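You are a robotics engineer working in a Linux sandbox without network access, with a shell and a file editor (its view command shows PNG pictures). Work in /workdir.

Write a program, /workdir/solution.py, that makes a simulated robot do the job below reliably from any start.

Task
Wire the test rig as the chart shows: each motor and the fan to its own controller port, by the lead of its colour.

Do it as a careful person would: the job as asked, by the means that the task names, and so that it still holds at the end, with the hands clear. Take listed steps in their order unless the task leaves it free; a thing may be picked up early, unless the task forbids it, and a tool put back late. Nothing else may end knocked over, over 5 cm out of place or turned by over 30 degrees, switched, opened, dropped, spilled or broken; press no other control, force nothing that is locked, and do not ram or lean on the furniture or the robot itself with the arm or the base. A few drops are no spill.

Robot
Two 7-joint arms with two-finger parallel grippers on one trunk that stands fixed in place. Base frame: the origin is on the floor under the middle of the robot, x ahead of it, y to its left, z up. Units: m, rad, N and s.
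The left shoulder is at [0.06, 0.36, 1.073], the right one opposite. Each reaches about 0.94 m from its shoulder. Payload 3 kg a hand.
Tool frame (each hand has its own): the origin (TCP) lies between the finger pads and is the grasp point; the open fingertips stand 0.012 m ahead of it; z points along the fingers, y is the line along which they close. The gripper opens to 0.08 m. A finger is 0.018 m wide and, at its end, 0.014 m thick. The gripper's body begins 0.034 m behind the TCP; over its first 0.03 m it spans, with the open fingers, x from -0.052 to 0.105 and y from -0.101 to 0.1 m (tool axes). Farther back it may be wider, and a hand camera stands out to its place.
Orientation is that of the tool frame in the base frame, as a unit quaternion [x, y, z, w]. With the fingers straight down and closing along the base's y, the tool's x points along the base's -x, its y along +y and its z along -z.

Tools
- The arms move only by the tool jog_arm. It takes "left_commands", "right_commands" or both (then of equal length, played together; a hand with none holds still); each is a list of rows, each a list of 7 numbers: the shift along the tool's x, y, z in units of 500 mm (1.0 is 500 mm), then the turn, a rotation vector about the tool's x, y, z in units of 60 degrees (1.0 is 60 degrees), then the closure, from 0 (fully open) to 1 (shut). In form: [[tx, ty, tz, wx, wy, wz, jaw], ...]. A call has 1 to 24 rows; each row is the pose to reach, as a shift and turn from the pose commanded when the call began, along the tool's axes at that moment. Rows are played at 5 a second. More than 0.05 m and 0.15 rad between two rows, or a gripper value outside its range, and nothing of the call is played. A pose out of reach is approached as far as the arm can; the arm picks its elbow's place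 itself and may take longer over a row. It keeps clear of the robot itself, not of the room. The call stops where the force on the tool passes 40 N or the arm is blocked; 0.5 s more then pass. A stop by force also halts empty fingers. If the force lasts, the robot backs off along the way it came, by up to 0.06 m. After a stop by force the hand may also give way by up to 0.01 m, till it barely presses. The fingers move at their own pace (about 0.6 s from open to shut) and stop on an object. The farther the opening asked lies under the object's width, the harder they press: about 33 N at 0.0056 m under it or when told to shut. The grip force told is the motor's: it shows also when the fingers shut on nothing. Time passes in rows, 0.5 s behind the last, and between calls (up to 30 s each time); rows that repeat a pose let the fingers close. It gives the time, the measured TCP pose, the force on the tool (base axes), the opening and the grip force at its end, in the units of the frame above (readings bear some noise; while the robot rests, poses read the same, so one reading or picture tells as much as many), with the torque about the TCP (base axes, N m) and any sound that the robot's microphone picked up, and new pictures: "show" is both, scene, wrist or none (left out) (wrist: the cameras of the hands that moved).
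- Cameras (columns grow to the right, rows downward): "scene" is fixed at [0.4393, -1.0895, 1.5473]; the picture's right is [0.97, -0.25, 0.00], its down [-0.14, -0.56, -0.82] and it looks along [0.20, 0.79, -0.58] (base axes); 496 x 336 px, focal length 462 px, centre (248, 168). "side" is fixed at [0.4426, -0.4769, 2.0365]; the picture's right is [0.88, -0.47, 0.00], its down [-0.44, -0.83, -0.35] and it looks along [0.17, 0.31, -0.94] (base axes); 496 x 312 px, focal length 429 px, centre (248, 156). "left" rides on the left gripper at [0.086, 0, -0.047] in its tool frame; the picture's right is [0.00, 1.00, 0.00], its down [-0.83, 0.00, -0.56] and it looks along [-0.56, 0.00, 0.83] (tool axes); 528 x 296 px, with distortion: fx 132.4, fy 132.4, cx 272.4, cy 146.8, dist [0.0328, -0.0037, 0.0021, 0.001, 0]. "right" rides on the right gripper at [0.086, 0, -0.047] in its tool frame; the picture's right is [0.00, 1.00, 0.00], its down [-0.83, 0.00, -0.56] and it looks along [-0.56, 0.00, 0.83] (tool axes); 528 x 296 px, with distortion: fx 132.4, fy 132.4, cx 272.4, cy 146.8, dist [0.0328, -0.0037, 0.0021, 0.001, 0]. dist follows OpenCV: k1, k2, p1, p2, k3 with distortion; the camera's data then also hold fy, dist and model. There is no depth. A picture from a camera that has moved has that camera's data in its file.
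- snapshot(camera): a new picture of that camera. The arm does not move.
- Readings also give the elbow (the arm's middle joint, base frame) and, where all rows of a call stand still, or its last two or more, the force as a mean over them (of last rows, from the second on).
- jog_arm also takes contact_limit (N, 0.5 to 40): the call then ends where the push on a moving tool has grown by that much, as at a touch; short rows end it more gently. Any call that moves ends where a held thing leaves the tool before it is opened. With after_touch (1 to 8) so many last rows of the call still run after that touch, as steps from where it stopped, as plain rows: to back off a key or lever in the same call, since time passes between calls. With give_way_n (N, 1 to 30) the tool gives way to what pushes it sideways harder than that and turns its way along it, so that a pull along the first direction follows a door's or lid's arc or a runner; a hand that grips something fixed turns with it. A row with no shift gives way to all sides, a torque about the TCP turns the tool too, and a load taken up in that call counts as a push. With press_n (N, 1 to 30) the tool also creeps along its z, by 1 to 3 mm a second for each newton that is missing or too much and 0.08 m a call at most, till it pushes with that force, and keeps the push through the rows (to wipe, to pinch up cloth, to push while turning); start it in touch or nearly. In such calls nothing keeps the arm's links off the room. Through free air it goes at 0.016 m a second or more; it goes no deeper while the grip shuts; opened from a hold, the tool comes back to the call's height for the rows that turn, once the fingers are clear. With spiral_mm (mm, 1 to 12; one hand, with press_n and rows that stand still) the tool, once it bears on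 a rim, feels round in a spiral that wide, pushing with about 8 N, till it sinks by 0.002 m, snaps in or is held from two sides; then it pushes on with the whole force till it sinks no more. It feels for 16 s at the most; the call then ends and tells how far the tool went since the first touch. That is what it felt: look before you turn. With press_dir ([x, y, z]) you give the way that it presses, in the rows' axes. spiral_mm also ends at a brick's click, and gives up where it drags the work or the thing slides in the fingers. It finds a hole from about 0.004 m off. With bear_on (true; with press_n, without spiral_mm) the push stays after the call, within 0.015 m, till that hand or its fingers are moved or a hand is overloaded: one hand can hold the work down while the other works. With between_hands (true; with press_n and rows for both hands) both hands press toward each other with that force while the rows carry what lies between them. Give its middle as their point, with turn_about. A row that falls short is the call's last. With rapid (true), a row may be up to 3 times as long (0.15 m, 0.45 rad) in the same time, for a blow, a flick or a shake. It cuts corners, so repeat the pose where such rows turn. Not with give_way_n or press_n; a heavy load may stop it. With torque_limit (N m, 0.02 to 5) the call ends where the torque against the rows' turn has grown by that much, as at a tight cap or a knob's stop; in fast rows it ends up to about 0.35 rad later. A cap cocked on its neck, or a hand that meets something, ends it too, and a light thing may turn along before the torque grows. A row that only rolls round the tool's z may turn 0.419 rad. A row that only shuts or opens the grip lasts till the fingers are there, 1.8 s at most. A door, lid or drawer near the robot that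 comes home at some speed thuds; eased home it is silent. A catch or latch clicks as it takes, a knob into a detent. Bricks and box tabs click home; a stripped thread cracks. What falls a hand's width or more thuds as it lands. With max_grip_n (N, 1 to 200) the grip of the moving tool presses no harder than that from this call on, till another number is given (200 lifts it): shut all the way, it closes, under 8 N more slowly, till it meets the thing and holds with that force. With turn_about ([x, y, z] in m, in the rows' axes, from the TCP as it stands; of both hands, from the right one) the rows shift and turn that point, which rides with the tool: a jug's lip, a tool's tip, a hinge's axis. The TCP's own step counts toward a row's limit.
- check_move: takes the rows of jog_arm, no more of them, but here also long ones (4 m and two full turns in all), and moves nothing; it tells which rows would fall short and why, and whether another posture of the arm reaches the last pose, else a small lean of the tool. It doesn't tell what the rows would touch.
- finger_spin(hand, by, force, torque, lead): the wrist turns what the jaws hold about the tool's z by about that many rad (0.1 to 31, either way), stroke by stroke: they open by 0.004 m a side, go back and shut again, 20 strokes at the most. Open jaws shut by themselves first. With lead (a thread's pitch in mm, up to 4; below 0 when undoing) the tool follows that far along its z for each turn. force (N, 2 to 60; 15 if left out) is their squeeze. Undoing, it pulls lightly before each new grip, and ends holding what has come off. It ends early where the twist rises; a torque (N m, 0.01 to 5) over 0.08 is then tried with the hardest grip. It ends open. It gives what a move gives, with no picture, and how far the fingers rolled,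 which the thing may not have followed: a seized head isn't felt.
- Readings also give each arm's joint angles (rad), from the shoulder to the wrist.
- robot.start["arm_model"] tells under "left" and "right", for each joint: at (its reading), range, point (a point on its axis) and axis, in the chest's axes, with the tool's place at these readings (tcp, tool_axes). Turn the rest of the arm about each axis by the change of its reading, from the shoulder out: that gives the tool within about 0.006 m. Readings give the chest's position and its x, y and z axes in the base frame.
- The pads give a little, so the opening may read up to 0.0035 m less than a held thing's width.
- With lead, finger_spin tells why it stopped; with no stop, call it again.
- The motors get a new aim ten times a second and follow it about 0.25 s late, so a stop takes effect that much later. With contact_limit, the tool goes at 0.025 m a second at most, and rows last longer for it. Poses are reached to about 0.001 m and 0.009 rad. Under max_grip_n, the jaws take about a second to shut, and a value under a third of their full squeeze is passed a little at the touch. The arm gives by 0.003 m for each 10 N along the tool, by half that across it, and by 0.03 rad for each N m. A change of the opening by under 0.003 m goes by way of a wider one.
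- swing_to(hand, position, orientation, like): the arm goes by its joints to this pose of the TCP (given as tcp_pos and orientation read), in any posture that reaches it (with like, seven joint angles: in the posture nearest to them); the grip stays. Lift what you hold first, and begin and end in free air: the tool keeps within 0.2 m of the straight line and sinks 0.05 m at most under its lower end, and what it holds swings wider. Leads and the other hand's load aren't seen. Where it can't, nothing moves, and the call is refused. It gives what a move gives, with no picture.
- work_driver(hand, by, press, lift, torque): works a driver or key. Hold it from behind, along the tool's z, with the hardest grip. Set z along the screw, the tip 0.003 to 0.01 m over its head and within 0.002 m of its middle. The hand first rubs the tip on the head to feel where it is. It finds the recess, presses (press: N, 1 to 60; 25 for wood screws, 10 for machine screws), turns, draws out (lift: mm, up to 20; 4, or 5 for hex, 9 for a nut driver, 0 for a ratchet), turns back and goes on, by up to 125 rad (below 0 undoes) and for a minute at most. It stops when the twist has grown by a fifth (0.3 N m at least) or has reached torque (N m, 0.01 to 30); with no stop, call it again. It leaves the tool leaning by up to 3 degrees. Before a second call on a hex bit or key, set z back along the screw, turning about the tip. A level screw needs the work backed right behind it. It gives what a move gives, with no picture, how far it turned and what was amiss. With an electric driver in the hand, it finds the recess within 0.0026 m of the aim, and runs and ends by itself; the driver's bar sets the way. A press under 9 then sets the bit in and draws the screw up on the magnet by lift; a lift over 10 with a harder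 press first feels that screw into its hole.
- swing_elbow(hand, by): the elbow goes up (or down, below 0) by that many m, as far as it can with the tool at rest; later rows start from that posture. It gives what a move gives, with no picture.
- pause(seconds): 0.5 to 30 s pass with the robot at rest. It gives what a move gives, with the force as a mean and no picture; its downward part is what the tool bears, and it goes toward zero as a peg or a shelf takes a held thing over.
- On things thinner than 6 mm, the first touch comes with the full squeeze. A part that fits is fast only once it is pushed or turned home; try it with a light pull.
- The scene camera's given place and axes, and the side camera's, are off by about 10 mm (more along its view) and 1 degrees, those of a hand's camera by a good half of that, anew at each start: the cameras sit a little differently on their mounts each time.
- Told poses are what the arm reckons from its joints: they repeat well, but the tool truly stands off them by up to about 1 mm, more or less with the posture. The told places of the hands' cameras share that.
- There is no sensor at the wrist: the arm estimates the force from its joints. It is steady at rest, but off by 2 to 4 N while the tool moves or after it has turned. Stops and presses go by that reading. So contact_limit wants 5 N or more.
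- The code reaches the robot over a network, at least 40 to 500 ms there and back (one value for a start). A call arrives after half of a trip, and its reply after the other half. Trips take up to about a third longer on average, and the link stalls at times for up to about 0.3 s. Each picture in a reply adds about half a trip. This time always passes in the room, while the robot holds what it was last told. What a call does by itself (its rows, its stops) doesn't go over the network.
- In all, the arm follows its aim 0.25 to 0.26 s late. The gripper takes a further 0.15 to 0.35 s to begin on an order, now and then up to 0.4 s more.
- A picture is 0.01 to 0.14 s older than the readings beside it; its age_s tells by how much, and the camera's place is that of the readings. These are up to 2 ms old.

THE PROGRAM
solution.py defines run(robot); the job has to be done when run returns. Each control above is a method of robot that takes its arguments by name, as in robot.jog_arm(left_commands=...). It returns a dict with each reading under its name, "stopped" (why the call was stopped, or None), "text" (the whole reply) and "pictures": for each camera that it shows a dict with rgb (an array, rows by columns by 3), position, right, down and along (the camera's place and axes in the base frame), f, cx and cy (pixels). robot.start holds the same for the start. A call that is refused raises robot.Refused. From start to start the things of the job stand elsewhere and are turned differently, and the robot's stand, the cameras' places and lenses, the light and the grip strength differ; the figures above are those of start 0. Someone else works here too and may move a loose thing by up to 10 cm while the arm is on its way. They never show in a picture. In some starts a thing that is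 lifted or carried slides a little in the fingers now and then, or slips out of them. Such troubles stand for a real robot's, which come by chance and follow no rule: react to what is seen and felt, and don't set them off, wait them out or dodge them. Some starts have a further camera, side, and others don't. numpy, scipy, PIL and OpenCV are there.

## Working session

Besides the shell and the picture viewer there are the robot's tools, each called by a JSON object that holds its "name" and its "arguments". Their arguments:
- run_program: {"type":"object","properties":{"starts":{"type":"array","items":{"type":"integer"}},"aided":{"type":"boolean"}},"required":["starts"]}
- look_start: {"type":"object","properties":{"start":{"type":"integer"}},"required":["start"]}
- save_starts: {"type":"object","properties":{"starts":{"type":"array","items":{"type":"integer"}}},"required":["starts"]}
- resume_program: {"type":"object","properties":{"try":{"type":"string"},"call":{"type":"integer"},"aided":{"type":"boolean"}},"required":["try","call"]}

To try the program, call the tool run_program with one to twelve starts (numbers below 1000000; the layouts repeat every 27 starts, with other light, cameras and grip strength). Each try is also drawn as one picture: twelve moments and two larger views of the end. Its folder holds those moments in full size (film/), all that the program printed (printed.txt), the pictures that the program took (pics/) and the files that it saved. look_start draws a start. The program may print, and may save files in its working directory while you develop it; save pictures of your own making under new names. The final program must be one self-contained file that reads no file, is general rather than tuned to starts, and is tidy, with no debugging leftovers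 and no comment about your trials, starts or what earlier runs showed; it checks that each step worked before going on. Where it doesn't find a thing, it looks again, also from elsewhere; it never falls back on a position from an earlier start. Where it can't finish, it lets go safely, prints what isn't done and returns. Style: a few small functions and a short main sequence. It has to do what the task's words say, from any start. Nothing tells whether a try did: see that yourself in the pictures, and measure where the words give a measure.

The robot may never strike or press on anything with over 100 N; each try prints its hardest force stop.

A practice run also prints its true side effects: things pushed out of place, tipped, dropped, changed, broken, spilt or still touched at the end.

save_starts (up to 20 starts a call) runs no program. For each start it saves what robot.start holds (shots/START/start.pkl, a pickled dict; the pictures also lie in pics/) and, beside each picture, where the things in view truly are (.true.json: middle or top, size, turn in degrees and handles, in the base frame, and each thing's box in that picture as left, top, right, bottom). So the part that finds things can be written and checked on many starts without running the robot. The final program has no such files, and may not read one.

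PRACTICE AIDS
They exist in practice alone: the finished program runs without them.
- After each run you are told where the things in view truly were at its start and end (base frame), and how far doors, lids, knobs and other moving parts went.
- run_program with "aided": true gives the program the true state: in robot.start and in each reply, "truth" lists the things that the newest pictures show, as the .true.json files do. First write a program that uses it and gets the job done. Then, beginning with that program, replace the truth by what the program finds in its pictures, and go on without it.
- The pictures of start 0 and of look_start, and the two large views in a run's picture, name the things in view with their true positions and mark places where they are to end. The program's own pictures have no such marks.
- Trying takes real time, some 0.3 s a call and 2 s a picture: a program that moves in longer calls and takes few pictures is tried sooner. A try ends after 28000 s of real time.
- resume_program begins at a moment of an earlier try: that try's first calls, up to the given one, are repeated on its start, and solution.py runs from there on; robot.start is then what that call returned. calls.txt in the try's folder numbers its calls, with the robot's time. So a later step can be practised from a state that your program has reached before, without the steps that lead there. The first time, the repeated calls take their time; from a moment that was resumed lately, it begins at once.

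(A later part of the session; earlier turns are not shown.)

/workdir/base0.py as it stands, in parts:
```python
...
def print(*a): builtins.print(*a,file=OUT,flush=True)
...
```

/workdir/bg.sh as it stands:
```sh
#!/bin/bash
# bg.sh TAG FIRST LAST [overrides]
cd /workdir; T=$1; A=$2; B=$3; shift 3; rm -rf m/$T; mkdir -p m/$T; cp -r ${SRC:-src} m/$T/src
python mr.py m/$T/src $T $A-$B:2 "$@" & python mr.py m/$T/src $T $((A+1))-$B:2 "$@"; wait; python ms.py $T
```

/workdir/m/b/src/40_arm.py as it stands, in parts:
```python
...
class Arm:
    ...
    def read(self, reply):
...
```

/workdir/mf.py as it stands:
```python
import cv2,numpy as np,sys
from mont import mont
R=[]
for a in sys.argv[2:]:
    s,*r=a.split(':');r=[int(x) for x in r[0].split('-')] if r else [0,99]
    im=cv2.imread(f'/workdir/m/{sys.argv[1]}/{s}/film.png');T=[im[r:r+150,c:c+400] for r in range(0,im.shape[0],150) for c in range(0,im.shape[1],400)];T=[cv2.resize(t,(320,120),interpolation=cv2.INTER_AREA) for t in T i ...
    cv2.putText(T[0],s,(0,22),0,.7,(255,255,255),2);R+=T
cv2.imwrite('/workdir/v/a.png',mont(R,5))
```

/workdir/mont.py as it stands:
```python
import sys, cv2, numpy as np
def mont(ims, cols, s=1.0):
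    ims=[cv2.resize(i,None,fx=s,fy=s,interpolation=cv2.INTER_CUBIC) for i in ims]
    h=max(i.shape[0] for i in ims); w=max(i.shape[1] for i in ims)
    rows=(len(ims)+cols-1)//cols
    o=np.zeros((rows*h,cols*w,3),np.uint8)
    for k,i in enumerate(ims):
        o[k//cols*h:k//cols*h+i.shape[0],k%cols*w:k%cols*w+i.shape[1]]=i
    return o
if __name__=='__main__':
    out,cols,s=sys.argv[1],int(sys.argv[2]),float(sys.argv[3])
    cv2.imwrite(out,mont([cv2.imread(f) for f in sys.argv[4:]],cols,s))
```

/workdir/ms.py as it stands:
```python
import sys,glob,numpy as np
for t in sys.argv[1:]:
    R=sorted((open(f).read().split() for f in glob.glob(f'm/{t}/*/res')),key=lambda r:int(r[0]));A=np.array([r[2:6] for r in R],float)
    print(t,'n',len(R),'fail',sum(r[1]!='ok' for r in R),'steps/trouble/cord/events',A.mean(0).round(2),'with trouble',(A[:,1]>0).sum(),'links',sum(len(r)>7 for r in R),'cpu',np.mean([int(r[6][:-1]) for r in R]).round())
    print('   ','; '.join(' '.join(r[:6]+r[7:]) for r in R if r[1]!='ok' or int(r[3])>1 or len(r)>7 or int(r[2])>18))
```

```bash
cd /workdir && python sm.py ../m/b/79 | cut -c1-220 | head -12; python sm.py ../m/b/84 | cut -c1-220;python sm.py ../m/b/46 | cut -c1-220; python mf.py b 79:0-14 84 46
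```

```text
== ../m/b/79
[4] L red 2: ASIDE @0.635 0.112 -39° z0.7505 up0.3 c1.08 e0.00 k0.08 yaw-39 STAGE 0.685 0.148 -7 w15.2
[127] R blue 3: @0.723 0.011 -8° c0.19 e0.12 k0.07 yaw-8 entry[ -3. -20.]  w15.2 OK
[178] R green 8: @0.703 -0.204 37° c0.16 e0.00 k0.16 yaw37  w15.2 <191:taut> TROUBLE the plug was lost or held back on the way
[200] R green 8: @0.746 -0.252 -30° z0.7654 up-1.7 c2.21 e0.32 k0.20 yaw-32 cord-44 entry[-11. -17.] STAGE 0.715 -0.219 -5 w3.4 <212:taut> <213:heard: pop >
[223] R green 8: @0.737 -0.231 -30° z0.7566 up6.4 c0.64 e0.15 k0.49 yaw-30 entry[-22. 12.]  w18.8 TROUBLE the fingers did not shut on the lead alone
[243] R green 5: @0.698 -0.068 15° c0.49 e0.12 k0.37 yaw15 entry[-5. 19.]  w15.2 OK
[269] R yellow 7: ASIDE @0.761 -0.213 -3° c1.50 e0.20 k0.30 yaw9 STAGE 0.625 -0.214 0 <279:touch> dz5.5 TROUBLE something is in the fingers' way
[286] R green 8: @0.737 -0.222 -27° c1.10 e0.55 k0.55 yaw-4 entry[-25. 2.]  w15.2 OK
[312] R yellow 7: @0.782 -0.240 10° c1.85 e0.15 k0.00 yaw10 cord-34 STAGE 0.715 -0.214 1 w3.4 <324:taut> TROUBLE the plug was lost or held back on the way
[333] R yellow 7: @0.782 -0.241 10° c1.85 e0.15 k0.00 yaw10 cord-34 STAGE 0.715 -0.214 2 w3.4 <345:taut> TROUBLE the plug was lost or held back on the way
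[405] R yellow 7: @0.782 -0.242 10° c1.85 e0.15 k0.00 yaw10 cord-34 STAGE 0.715 -0.214 1 w3.4 <417:taut> TROUBLE the plug was lost or held back on the way
== ../m/b/84
[4] L blue 3: ASIDE @0.628 0.039 11° z0.7502 up0.9 c1.00 e0.00 k0.00 yaw11 STAGE 0.655 0.078 2 w16.0
[127] L blue 1: ASIDE @0.592 0.159 22° z0.7495 up9.1 c1.27 e0.27 k0.00 yaw24 cord-34 PULL[-38. -16.] STAGE 0.670 0.159 4 w3.4
[150] L blue 1: ASIDE @0.671 0.159 2° c1.00 e0.00 k0.00 yaw2 STAGE 0.715 0.235 0 w15.2 MISSING {7}
[180] L yellow 7: @0.766 0.122 -41° z0.7606 up3.6 c2.02 e0.32 k0.00 yaw-36 cord-69 STAGE 0.715 0.033 -8 w3.4
[202] R yellow 7: @0.705 0.009 -26° cov0.10 c0.65 e0.27 k0.38 yaw-26 entry[-40. 20.]  w20.8 TROUBLE the fingers did not shut on the lead alone
[246] R yellow 7: @0.708 0.016 -6° cov0.18 c1.96 e0.23 k0.02 yaw-6 cord-34 PULL[-28. 3.] STAGE 0.715 -0.064 -1 w3.4
[294] L blue 3: @0.665 0.063 -57° c0.20 e0.00 k0.20 yaw-57  w15.2 OK
[371] R yellow 7: @0.705 -0.066 -60° z0.7491 up-8.8 c0.34 e0.20 k0.14 yaw-49  w15.2 OK END 16
== ../m/b/46
[4] L red 2: @0.773 0.270 24° c1.85 e0.15 k0.00 yaw24 cord-34 STAGE 0.715 0.226 4 w3.4
[52] L red 0: @0.718 0.350 59° c0.40 e0.40 k0.00 yaw36  w15.2 OK
[102] R green 5: @0.698 -0.091 29° c0.35 e0.12 k0.23 yaw29 entry[ 10. -17.]  <112:touch> dz6.0 TROUBLE something is in the fingers' way
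[120] R green 5: @0.698 -0.091 29° c1.85 e0.15 k0.00 yaw29 cord-34 STAGE 0.715 -0.095 5 w3.4
[242] R yellow 7: @0.677 -0.065 -30° cov0.08 c0.87 e0.27 k0.60 yaw-30 entry[-39. 22.]  w20.8 TROUBLE the fingers did not shut on the lead alone
[261] R yellow 7: @0.680 -0.064 -30° cov0.08 c1.95 e0.25 k0.00 yaw-30 cord-34 PULL[-30. 18.] STAGE 0.715 -0.115 -5 w3.4
[285] R yellow 7: @0.710 -0.127 -36° z0.7489 up-10.6 c0.04 e0.00 k0.04 yaw-36  w15.2 OK
[310] L blue 1: @0.679 0.122 -16° c0.58 e0.27 k0.31 yaw-16 entry[-43. 13.]  w15.2 OK
[336] L blue 3: @0.650 0.009 -65° c0.10 e0.00 k0.10 yaw-65  w15.2 OK END 15
```

View /workdir/v/a.png

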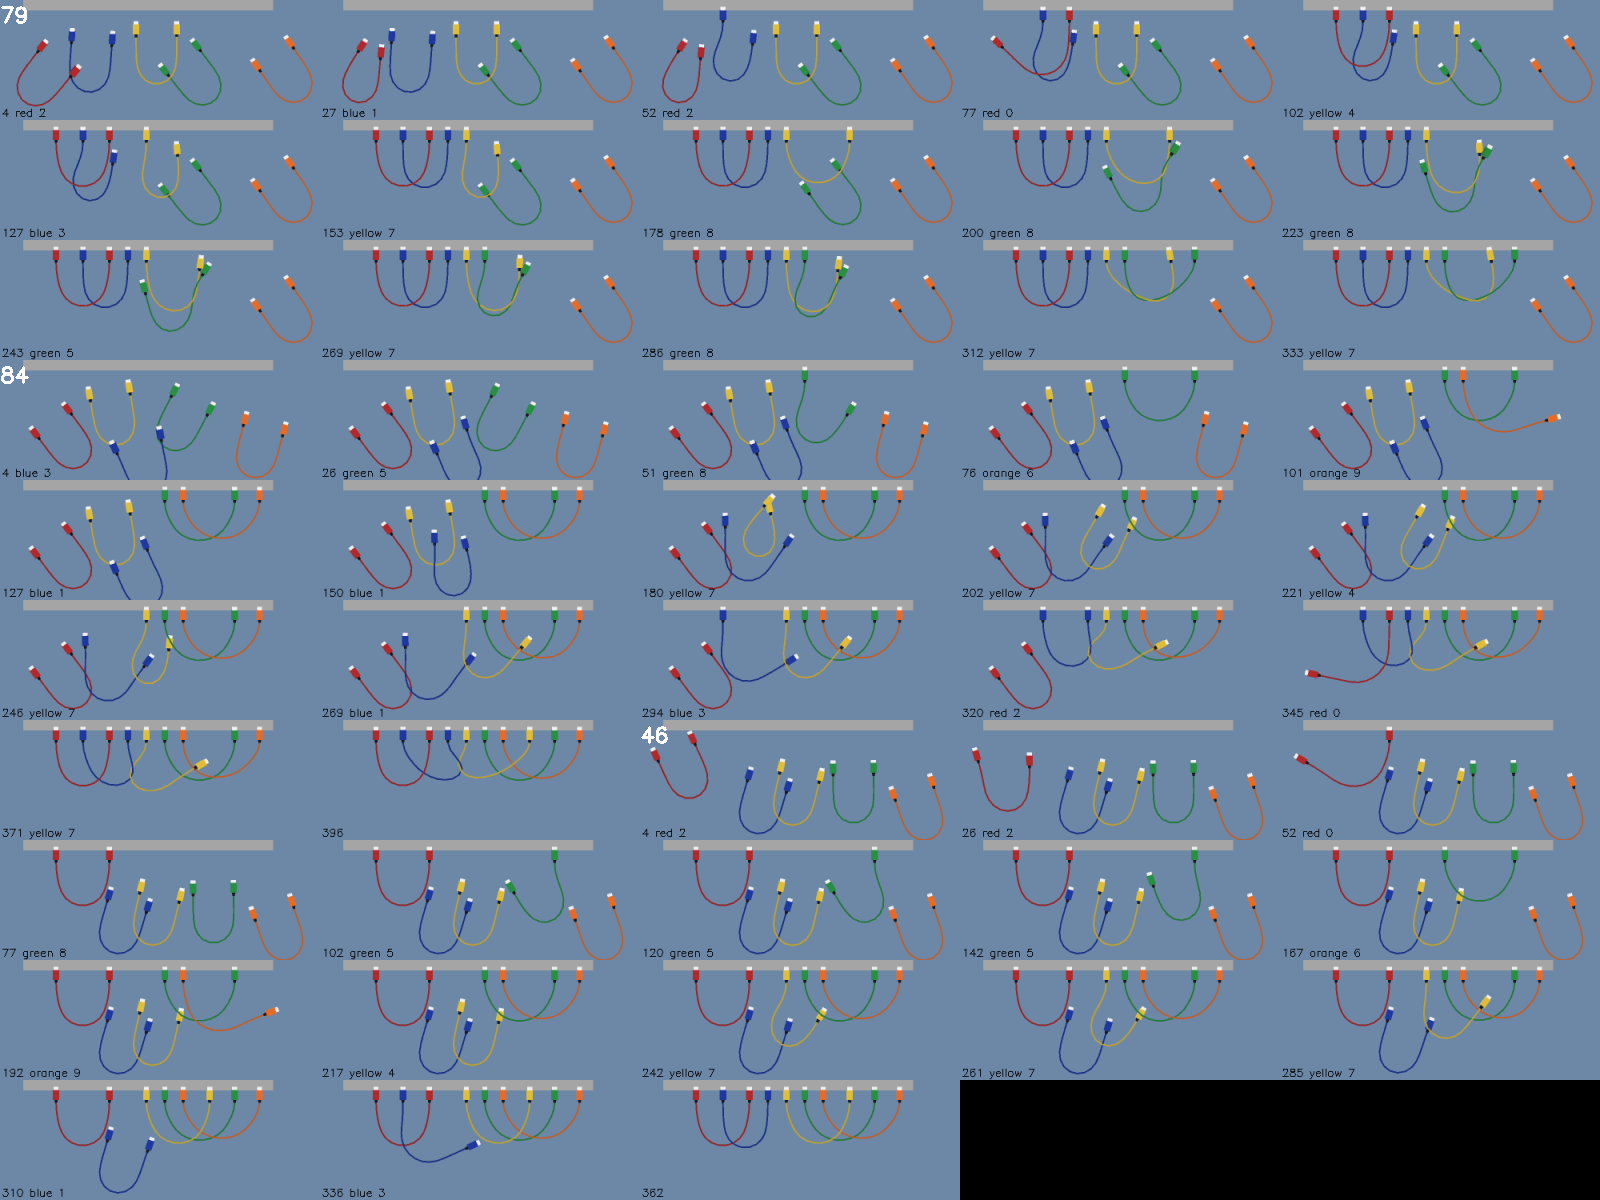

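```bash
cd /workdir && cat > gs.py <<'E'
import sys,re,glob,collections
for pat in sys.argv[1:]:
    S=collections.defaultdict(lambda:[0,0,0])
    for f in glob.glob(pat+'/out.txt'):
        if 'too many' in open(f).read(): continue
        for st in open(f).read().split('STEP')[1:]:
            m=re.search(r'GRIP c(\S+) e(\S+) k(\S+) yaw\S+ (.*)',st)
            if not m: continue
            k=float(m[3]);r=m[4]
            en=re.search(r'entry\[\s*(\S+?)\.?\s+(\S+?)\.?\]',r);d=round((float(en[1])**2+float(en[2])**2)**.5/5)*5 if en else 0
            kind=('cord'+('-pull' if 'PULL' in r else '') if 'cord' in r else 'plug e%02d'%d)+' k'+('0' if k<.1 else '1' if k<.3 else '3')
            S[kind][0]+=1;S[kind][1]+='TROUBLE' in st or 'NOT IN' in st;S[kind][2]+='pop' in st
    print(pat);print('  '+'\n  '.join(f'{k}: {v}' for k,v in sorted(S.items())))
E
python gs.py 'runs/01[012]_*' 'm/[ab]/*'; python ms.py b
```

```text
runs/01[012]_*
  cord k0: [35, 2, 2]
  cord k1: [8, 6, 0]
  cord k3: [10, 5, 3]
  cord-pull k0: [4, 0, 1]
  cord-pull k1: [1, 0, 0]
  cord-pull k3: [1, 0, 0]
  plug e00 k0: [331, 2, 0]
  plug e00 k1: [9, 4, 0]
  plug e00 k3: [3, 0, 0]
  plug e20 k0: [9, 0, 0]
  plug e20 k1: [12, 3, 0]
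  plug e20 k3: [11, 0, 0]
  plug e25 k0: [6, 0, 0]
  plug e25 k1: [2, 0, 0]
  plug e25 k3: [6, 0, 0]
  plug e35 k3: [2, 0, 0]
  plug e40 k3: [2, 1, 0]
  plug e45 k0: [3, 3, 0]
  plug e45 k1: [5, 4, 0]
  plug e45 k3: [8, 4, 0]
m/[ab]/*
  cord k0: [64, 1, 0]
  cord k1: [7, 0, 1]
  cord k3: [3, 0, 0]
  cord-pull k0: [25, 1, 1]
  cord-pull k1: [4, 0, 0]
  plug e00 k0: [1515, 3, 0]
  plug e00 k1: [58, 2, 0]
  plug e00 k3: [18, 2, 0]
  plug e20 k0: [38, 0, 0]
  plug e20 k1: [18, 2, 0]
  plug e20 k3: [32, 2, 0]
  plug e25 k0: [18, 0, 0]
  plug e25 k1: [19, 1, 0]
  plug e25 k3: [27, 0, 0]
  plug e35 k1: [2, 0, 0]
  plug e35 k3: [8, 0, 1]
  plug e40 k3: [3, 1, 1]
  plug e45 k0: [3, 1, 0]
  plug e45 k1: [23, 5, 12]
  plug e45 k3: [24, 9, 0]
b n 68 fail 2 steps/trouble/cord/events [11.87  0.51  0.93  0.54] with trouble 11 links 3 cpu 50.0
    43 FAIL 12 0 0 1; 46 ok 15 2 3 0; 74 ok 11 0 0 0 by2; 79 FAIL 36 24 22 24 yg3; 84 ok 16 1 3 0 by2
```

```bash
cd /workdir && pkill -f bg.sh; pkill -f mr.py; cp -r src src_v4; cat mock.py; cat mr.py
```

```text
"""Home-made stand-in for the bench: five stiff leads, kinematic fingers, a painter's renderer."""
import mujoco,pickle,numpy as np,cv2,os
INIT=pickle.load(open('/workdir/init.pkl','rb'))
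COLS=list(HUES);SOCK=['red','blue','red','blue','yellow','green','orange','yellow','green','orange']
ALONG=np.array([.235,.165,.096,.048,0,-.048,-.096,-.165,-.23,-.295])
RGB=dict(red=(.70,.16,.17),blue=(.12,.22,.62),yellow=(.88,.74,.22),green=(.16,.56,.26),orange=(.9,.42,.16))
N=7;SEG=.3/(2*N+1)
BEND=np.array([.42,.40,.36,.26,.10,.03,0,0]);BEND*=np.pi/2/BEND.sum()
def xml(y0,EI=2.2e-4,pm=.008,mu=.7,rest=0,fl=0):
    k=EI/SEG
    def branch(c,e):
        s=f'<body name="{c}{e}" pos="{SEG+.0205} 0 0"><joint type="ball" pos="-.0205 0 0" stiffness="{2*k}"/><geom type="box" size=".0125 .008 .0065" mass="{pm}"/><geom name="{c}{e}tip" type="box" size=".004 .006 .00275" pos=".0165 0 0" mass=".0005"/><geom size=".003" fromto="-.0125 0 0 -.018 0 0" mass=".0002"/></body>'
        for i in range(N):
            head=f'pos="{SEG} 0 0"' if i<N-1 else (f'pos="{SEG/2} 0 0"' if e==0 else f'pos="{-SEG/2} 0 0" quat="0 0 0 1"')
            s=f'<body name="{c}{e}_{i}" {head}><joint type="ball"/><geom fromto="0 0 0 {SEG} 0 0"/>{s}</body>'
        return s
    leads=''.join(f'<body name="{c}"><freejoint/><geom fromto="{-SEG/2} 0 0 {SEG/2} 0 0"/>{branch(c,0)}{branch(c,1)}</body>' for c in COLS)
    eq=''.join(f'<weld name="{c}{e}" body1="world" body2="{c}{e}" active="false"/>' for c in COLS for e in (0,1))
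    fing=''.join(f'<body name="f{i}" mocap="true" pos="0 {i} 2"><geom type="box" size=".009 .007 .025" pos="0 0 -.013"/></body>' for i in (0,1))
    return f'''<mujoco><option timestep=".002" integrator="implicitfast" iterations="30" tolerance="1e-7" jacobian="sparse"/>
    <default><joint stiffness="{k}" damping="{k*.03}" armature="2e-6" frictionloss="{fl}"/><geom type="capsule" size=".002" mass="{.0176*SEG}" friction="{mu}" solref=".004 1" solimp=".97 .995 .001"/><equality solref=".004 1" solimp=".99 .999 .001"/></default>
    <worldbody><geom type="box" size=".4 1 .02" pos=".955 0 .72"/><geom name="rig" type="box" size=".03 .3 .035" pos=".8255 {y0-.03} .775"/>
    <body name="hand" mocap="true"/>{fing}{leads}</worldbody><equality><weld name="hold" body1="hand" body2="red0" active="false"/>{eq}</equality></mujoco>'''
def real_layout(s):
    import json,glob
    T={}
    for f in glob.glob(f'/workdir/shots/{s}/**/*.true.json',recursive=True):
        J=json.load(open(f));J=J if isinstance(J,list) else next(v for v in J.values() if isinstance(v,list))
        for t in J:
            if t['name'].endswith('plug'):T[t['name'],tuple(t['centre'])]=t
    m,p,R,cols,along=INIT[s]['cal']['left'][:5];y0=p[1]+along[4]
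    out=[]
    for c in COLS:
        t=[t for k,t in T.items() if k[0]==c+' plug'];P=np.mean([x['centre'] for x in t],0)
        out.append((P[0],P[1]-y0,np.radians(np.mean([x['yaw'] for x in t])+90)))
    return y0,out
def quat(R): return np.roll(Rotation.from_matrix(R).as_quat(),1)
class World:
    class Refused(Exception):pass
    def __init__(s,seed,**kw):
        s.rng=rng=np.random.default_rng(seed)
        if not os.path.exists('/workdir/lay.pkl'):pickle.dump([real_layout(k) for k in range(27)],open('/workdir/lay.pkl','wb'))
        LAY=pickle.load(open('/workdir/lay.pkl','rb'));s.y0,lay=LAY[seed%27]
        while seed>=27:
            lay=[np.array(LAY[rng.integers(27)][1][i])+rng.normal(0,[.003,.01,.03]) for i in range(5)]
            P=np.array([Pose([x,y,0],turn(a*UP)).place([0,e,0]) for x,y,a in lay for e in (-.05,.05)])
            if (np.linalg.norm(P[:,None]-P,axis=2)+np.eye(10)).min()>.035 and not((P[:,0]>.773)&(abs(P[:,1]+.03)<.33)).any():break
        lay=[(max(x,.606),y,a) for x,y,a in lay]
        kw=kw or dict(pm=rng.uniform(.005,.008),mu=rng.uniform(.55,.8),rest=1)
        s.m=m=mujoco.MjModel.from_xml_string(xml(s.y0,**kw));s.d=d=mujoco.MjData(m)
        bend=BEND
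        for c,(x,y,a),h in zip(COLS,lay,rng.permutation(5)):
            q=m.jnt_qposadr[m.body(c).jntadr[0]];d.qpos[q:q+7]=np.r_[0,0,0,quat(turn((a+np.pi/2)*UP))]
            d.qpos[q+7:q+71]=np.concatenate([quat(turn(sg*b*UP)) for sg in (-1,1) for b in bend])
            m.qpos_spring[q+7:q+71]=np.concatenate([quat(turn(sg*b*kw.get('rest',0)*UP)) for sg in (-1,1) for b in bend])
            mujoco.mj_kinematics(m,d);d.qpos[q:q+3]=np.array([x,y+s.y0,.747+.014*h])-(d.body(c+'0').xpos+d.body(c+'1').xpos)/2
        mujoco.mj_step(m,d,400)
        s.seats=[Pose([.7825,s.y0+a,.77]) for a in ALONG];s.start=dict(INIT[0]['start']);s.start['time_s']=s.t=5.;s.events=[];s.held=None;s.latched={};s.calm=True
        s.A={a:Arm(s,a) for a in ('left','right')}
        J=pickle.load(open('/workdir/j0.pkl','rb'))
        for n,a in s.A.items():a.joints=a.linkage.follow(J[n],watch_pose(a));a.pose=watch_pose(a);a.width=.08
        s.heard='';s.start.update(s.reply())
    def pose(s,b): return Pose(s.d.body(b).xpos,s.d.body(b).xmat.reshape(3,3))
    def cord(s,c):
        h=[[s.pose(f'{c}{e}').place([-.0205,0,0])]+[s.d.body(f'{c}{e}_{i}').xpos for i in range(N)] for e in (0,1)];return np.array(h[0]+h[1][::-1])
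    def truth(s):
        P=[(c,s.pose(c+e)) for c in COLS for e in '01']
        return [dict(name=c+' plug',centre=p.p.round(4).tolist(),yaw=round(np.degrees(p.yaw)-90),tilt=round(90+np.degrees(np.arcsin(p.R[2,0])))) for c,p in P]
    def reply(s,stopped=None):
        r=dict(stopped=stopped,text='\n'.join(['time']+([f'heard: {s.heard}'] if s.heard else [])+([stopped] if stopped else [])),time_s=s.t,pictures={},truth=s.truth());s.heard=''
        for n,a in s.A.items():r.update({n+'_tcp_pos':a.pose.p,n+'_orientation':Rotation.from_matrix(a.pose.R).as_quat(),n+'_joint angles':a.joints,n+'_ft_force':np.zeros(3),n+'_gripper_width':a.width,n+'_gripper_force':0})
        return r
    def weld(s,name,body,rel):
        i=s.m.eq(name).id;s.m.eq_obj2id[i]=s.m.body(body).id;s.m.eq_data[i]=np.r_[0,0,0,rel.p,quat(rel.R),1];s.d.eq_active[i]=1
    def eqf(s,name):
        k=np.flatnonzero(s.d.efc_id[:s.d.ne]==s.m.eq(name).id);return s.d.efc_force[k[:3]] if len(k) else np.zeros(3)
    def touches(s):
        out=[];C=s.d.contact;B=s.m.geom_bodyid[C.geom]
        for k in np.flatnonzero((B.min(1)==2)|(B.min(1)==3)):out.append((B[k].min()-2,B[k].max(),-C.dist[k],C.frame[k,:3]))
        return out
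    def tick(s,a,P,w,n):
        d=s.d;P0,w0=a.pose,a.width;g=.002 if s.held else 0
        pos=[np.array([Q.p]+[Q.place([0,sg*(x/2+.007+g/2),0]) for sg in (-1,1)]) for Q,x in ((P0,w0),(P,w))]
        a.pose,a.width=P,w;d.mocap_quat[:]=quat(P.R)
        near=s.held or np.linalg.norm((d.xpos[4:]-P.p)*[1,1,2],axis=1).min()<.06
        if not near and s.calm:d.mocap_pos[:]=pos[1];return
        for k in range(n):d.mocap_pos[:]=pos[0]+(pos[1]-pos[0])*(k+1)/n;mujoco.mj_step(s.m,d)
        s.calm=abs(d.qvel).max()<.3
        for b in list(s.latched):
            if abs(s.eqf(b)[0])>9 and b!=s.held:
                s.strain=getattr(s,'strain',0)+1
                if s.strain>3:s.strain=0;del s.latched[b];d.eq_active[s.m.eq(b).id]=0;s.heard+='pop ';s.events.append('pop')
    def go(s,a,P,w=None,limit=40):
        P0,w0=a.pose,a.width;w=w0 if w is None else w;st=P0.step_to(P);n=int(max(np.linalg.norm(st[:3])/.001,np.linalg.norm(st[3:])/.015,abs(w-w0)/.002))+1
        if not s.held and s.calm and min(P.p[2],P0.p[2])>.80:n=1
        for k in range(n):
            s.tick(a,P0.nudged(st*(k+1)/n),w0+(w-w0)*(k+1)/n,4)
            if s.held and s.held not in s.latched and np.linalg.norm(s.eqf('hold'))>limit and k>1:
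                s.over=getattr(s,'over',0)+1
                if s.over>2:s.events.append('taut');return 'taut'
            else:s.over=0
            if limit<40 and not s.held and a.pose.p[2]<.79 and any(t[2]>.0011 for t in s.touches()):return 'touch'
    def shut(s,a):
        while a.width>1e-4:
            s.tick(a,a.pose,max(0,a.width-.0004),5);T=s.touches();y=a.pose.R[:,1]
            pen=[max([t for t in T if t[0]==f and abs(t[3]@y)>.8]+[(0,0,-1)],key=lambda t:t[2]) for f in (0,1)]
            if pen[0][2]+pen[1][2]>.0006:
                s.held=s.m.body(pen[0][1]).name
                if s.held not in s.latched:s.weld('hold',s.held,a.pose.inverse()@s.pose(s.held))
                return
        a.width=0.
    def jog_arm(s,contact_limit=40,press_n=None,**k):
        n='left' if 'left_commands' in k else 'right';a=s.A[n];P0=a.pose;stop=None
        if press_n:
            if s.held and '_' not in s.held:
                p=s.pose(s.held);i=np.argmin([np.linalg.norm(q.p-p.p) for q in s.seats]);seat=s.seats[i]
                if p.R[2,2]<0:seat=seat.nudged([0,0,0,np.pi,0,0])
                e=seat.step_to(p)
                if np.linalg.norm(e[1:3])<.005 and np.linalg.norm(e[3:])<.25:
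                    g=s.m.geom(s.held+'tip');g.contype=0;g.conaffinity=0
                    if not s.go(a,seat@p.inverse()@a.pose,limit=25):
                        s.d.eq_active[0]=0;s.weld(s.held,s.held,s.pose(s.held));s.latched[s.held]=i;s.heard+='snap sank'
            return s.reply()
        for r in k[n+'_commands']:
            P=P0.nudged(np.array(r[:6])*([.5]*3+[np.pi/3]*3));w=.08*(1-r[6]);s.t+=.2
            if w==0 and not s.held and a.width>0:s.shut(a)
            if w>0 and s.held:a.width+=.002;s.held=None;s.d.eq_active[0]=0
            if s.held in s.latched:continue
            for _ in range(3):a.joints,err=a.linkage.advance(a.joints,P,0)
            stop=s.go(a,P,w if w>0 else None,contact_limit)
            if stop:break
        return s.reply(stop)
    def swing_to(s,hand,position,orientation,like):
        a=s.A[hand];a.pose=Pose(position,Rotation.from_quat(orientation).as_matrix());a.joints=np.array(like);return s.reply()
    def draw(s,project,scale,shape):
        im=np.empty((shape[0]*2,shape[1]*2,3),np.uint8);im[:]=(108,136,166);px=lambda p:np.rint((project(p)*2+.5).clip(-2e4,2e4)*16).astype(np.int32)
        for y in np.arange(-.33,.27,.05)+s.y0:
            for (x0,z0,x1,z1) in ((.795,.74,.795,.81),(.795,.81,.86,.81)):cv2.fillConvexPoly(im,px(np.array([[x0,y,z0],[x0,y+.05,z0],[x1,y+.05,z1],[x1,y,z1]])),(165,165,165),8,4)
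        items=[]
        for c in COLS:
            P=s.cord(c);P=np.r_[np.linspace(P[:-1],P[1:],4,endpoint=False,axis=1).reshape(-1,3),P[-1:]];Q=px(P);col=np.array(RGB[c])*255
            R=.002*scale(P)*32
            for i in range(len(P)-1):
                v=(Q[i+1]-Q[i])*1.;v/=np.linalg.norm(v)+1e-9;o=v[::-1]*[1,-1]*max(R[i]-8,1)
                items.append((P[i:i+2,2].mean(),[(np.int32([Q[i]+o-8*v,Q[i+1]+o+8*v,Q[i+1]-o+8*v,Q[i]-o-8*v]),col*.85)]))
            for e in '01':
                p=s.pose(c+e);F=px(p.place(FACES)).astype(float);E=np.roll(F,-1,1)-F;fc=E[:,0,0]*E[:,1,1]<E[:,0,1]*E[:,1,0]
                nz=np.array([-p.R[2,0],p.R[2,0],-p.R[2,1],p.R[2,1],-p.R[2,2],p.R[2,2]])*.2+.8
                parts=sorted([(0,0,col),(1 if fc[1] else -1,6,np.array([240.,240,240])),(1 if fc[0] else -1,12,np.array([25.,25,28]))],key=lambda x:x[0])
                items.append((p.p[2],[(np.int32(F[o+i]),k*nz[i]) for _,o,k in parts for i in range(6) if fc[o+i]]))
        for _,polys in sorted(items,key=lambda x:x[0]):
            for q,c in polys:cv2.fillConvexPoly(im,q,c.tolist(),8,4)
        return cv2.resize(im,shape[::-1],interpolation=cv2.INTER_AREA)
    def plan(s): return s.draw(lambda p:np.stack([s.y0+.38-p[...,1],.82-p[...,0]],-1)*480,lambda p:480+0*p[:,0],(150,400))
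    def snapshot(s,camera):
        a=s.A[camera]
        for _ in range(30):
            if not s.calm:s.tick(a,a.pose,a.width,10)
        C=a.pose@Pose([.086,0,-.047],np.array([[0,1,0],[-.829,0,-.559],[-.559,0,.829]]).T)
        pic=dict(rgb=np.zeros((8,8,3),np.uint8),position=C.p,right=C.R[:,0],down=C.R[:,1],along=C.R[:,2],f=132.4,fy=132.4,cx=272.4,cy=146.8,dist=np.array([.0328,-.0037,.0021,.001,0]))
        v=View(pic);im=s.draw(v.project,lambda p:132.4/np.maximum(C.local(p)[:,2],.02),(296,528))
        pic['rgb']=np.uint8((cv2.GaussianBlur(np.float32(im),(0,0),.7)+s.rng.standard_normal((296,528,1),np.float32)*1.5).clip(0,255))
        return dict(text='taken',pictures={camera:pic},truth=s.truth())
    def links(s):
        out=''
        for i,a in enumerate(COLS):
            for b in COLS[i+1:]:
                A,B=s.cord(a),s.cord(b);w=0
                for p,q in zip(A,A[1:]):
                    for r,t in zip(B,B[1:]):
                        M=np.c_[(q-p)[:2],(r-t)[:2]];D=np.linalg.det(M)
                        if abs(D)>1e-12:
                            x=np.linalg.solve(M,(r-p)[:2])
                            if (0<=x).all() and (x<1).all():w+=np.sign(D)*np.sign((p+x[0]*(q-p)-r-x[1]*(t-r))[2])
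                if abs(w)>1:out+=f' {a[0]}{b[0]}{abs(w):.0f}'
        return out
# python mr.py SRC TAG seeds(a-b[:step]) [NAME=value ...]
import os;os.environ['OMP_NUM_THREADS']=os.environ['OPENBLAS_NUM_THREADS']='1'
import sys,glob,cv2;cv2.setNumThreads(1)
from mont import mont
SRC,TAG,SEEDS=sys.argv[1:4];os.makedirs(f'm/{TAG}',exist_ok=True)
exec(open('dbg.py').read().replace("open('out.txt','w')","None"))
for f in sorted(glob.glob(SRC+'/*.py')):exec(compile(open(f).read().replace('@spied',''),f,'exec'))
for x in sys.argv[4:]:exec(x)
exec(compile(open('mock.py').read(),'mock.py','exec'))
def boot(robot,arms):
    for a in arms:a.rig=Rig(Pose([.795,W.y0,.77]),list(zip(SOCK,ALONG)));a.posture=a.joints
    return True
note0=note
def note(*a):
    note0(*a)
    if a[0] in('STEP','END','GAVE UP'):
        im=W.plan()[...,::-1].copy();cv2.putText(im,f'{len(LOG)-1} '+' '.join(map(str,a[2:4]))[:20],(2,145),0,.45,(0,0,0),1);FILM.append(im)
seeds=[s for part in SEEDS.split(',') for r in [[int(x) for x in part.replace(':','-').split('-')]] for s in (r if len(r)==1 else range(r[0],r[1]+1,*r[2:]))]
for seed in seeds:
    t=time.time();LOG.clear();FILM=[];os.makedirs(f'm/{TAG}/{seed}',exist_ok=True);OUT=open(f'm/{TAG}/{seed}/out.txt','w');W=World(seed)
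    so=sys.stdout;sys.stdout=OUT
    try:run(Spy(W))
    except Exception:note('CRASH',traceback.format_exc())
    sys.stdout=so;OUT.close();o=open(OUT.name).read();cv2.imwrite(f'm/{TAG}/{seed}/film.png',mont(FILM[:24] or [W.plan()],4))
    if len(seeds)==1:pickle.dump(LOG,open('m/log.pkl','wb'));pickle.dump(DBG,open('m/dbg.pkl','wb'))
    ok=len(W.latched)==10 and all(SOCK[i]==b[:-1] for b,i in W.latched.items())
    print(seed,'ok' if ok else 'CRASH' if 'CRASH' in o else 'FAIL',o.count('STEP'),o.count('TROUBLE')+o.count('NOT IN'),o.count(' cord-'),len(W.events),'%.0fs'%(time.time()-t),W.links(),file=open(f'm/{TAG}/{seed}/res','w'))
```

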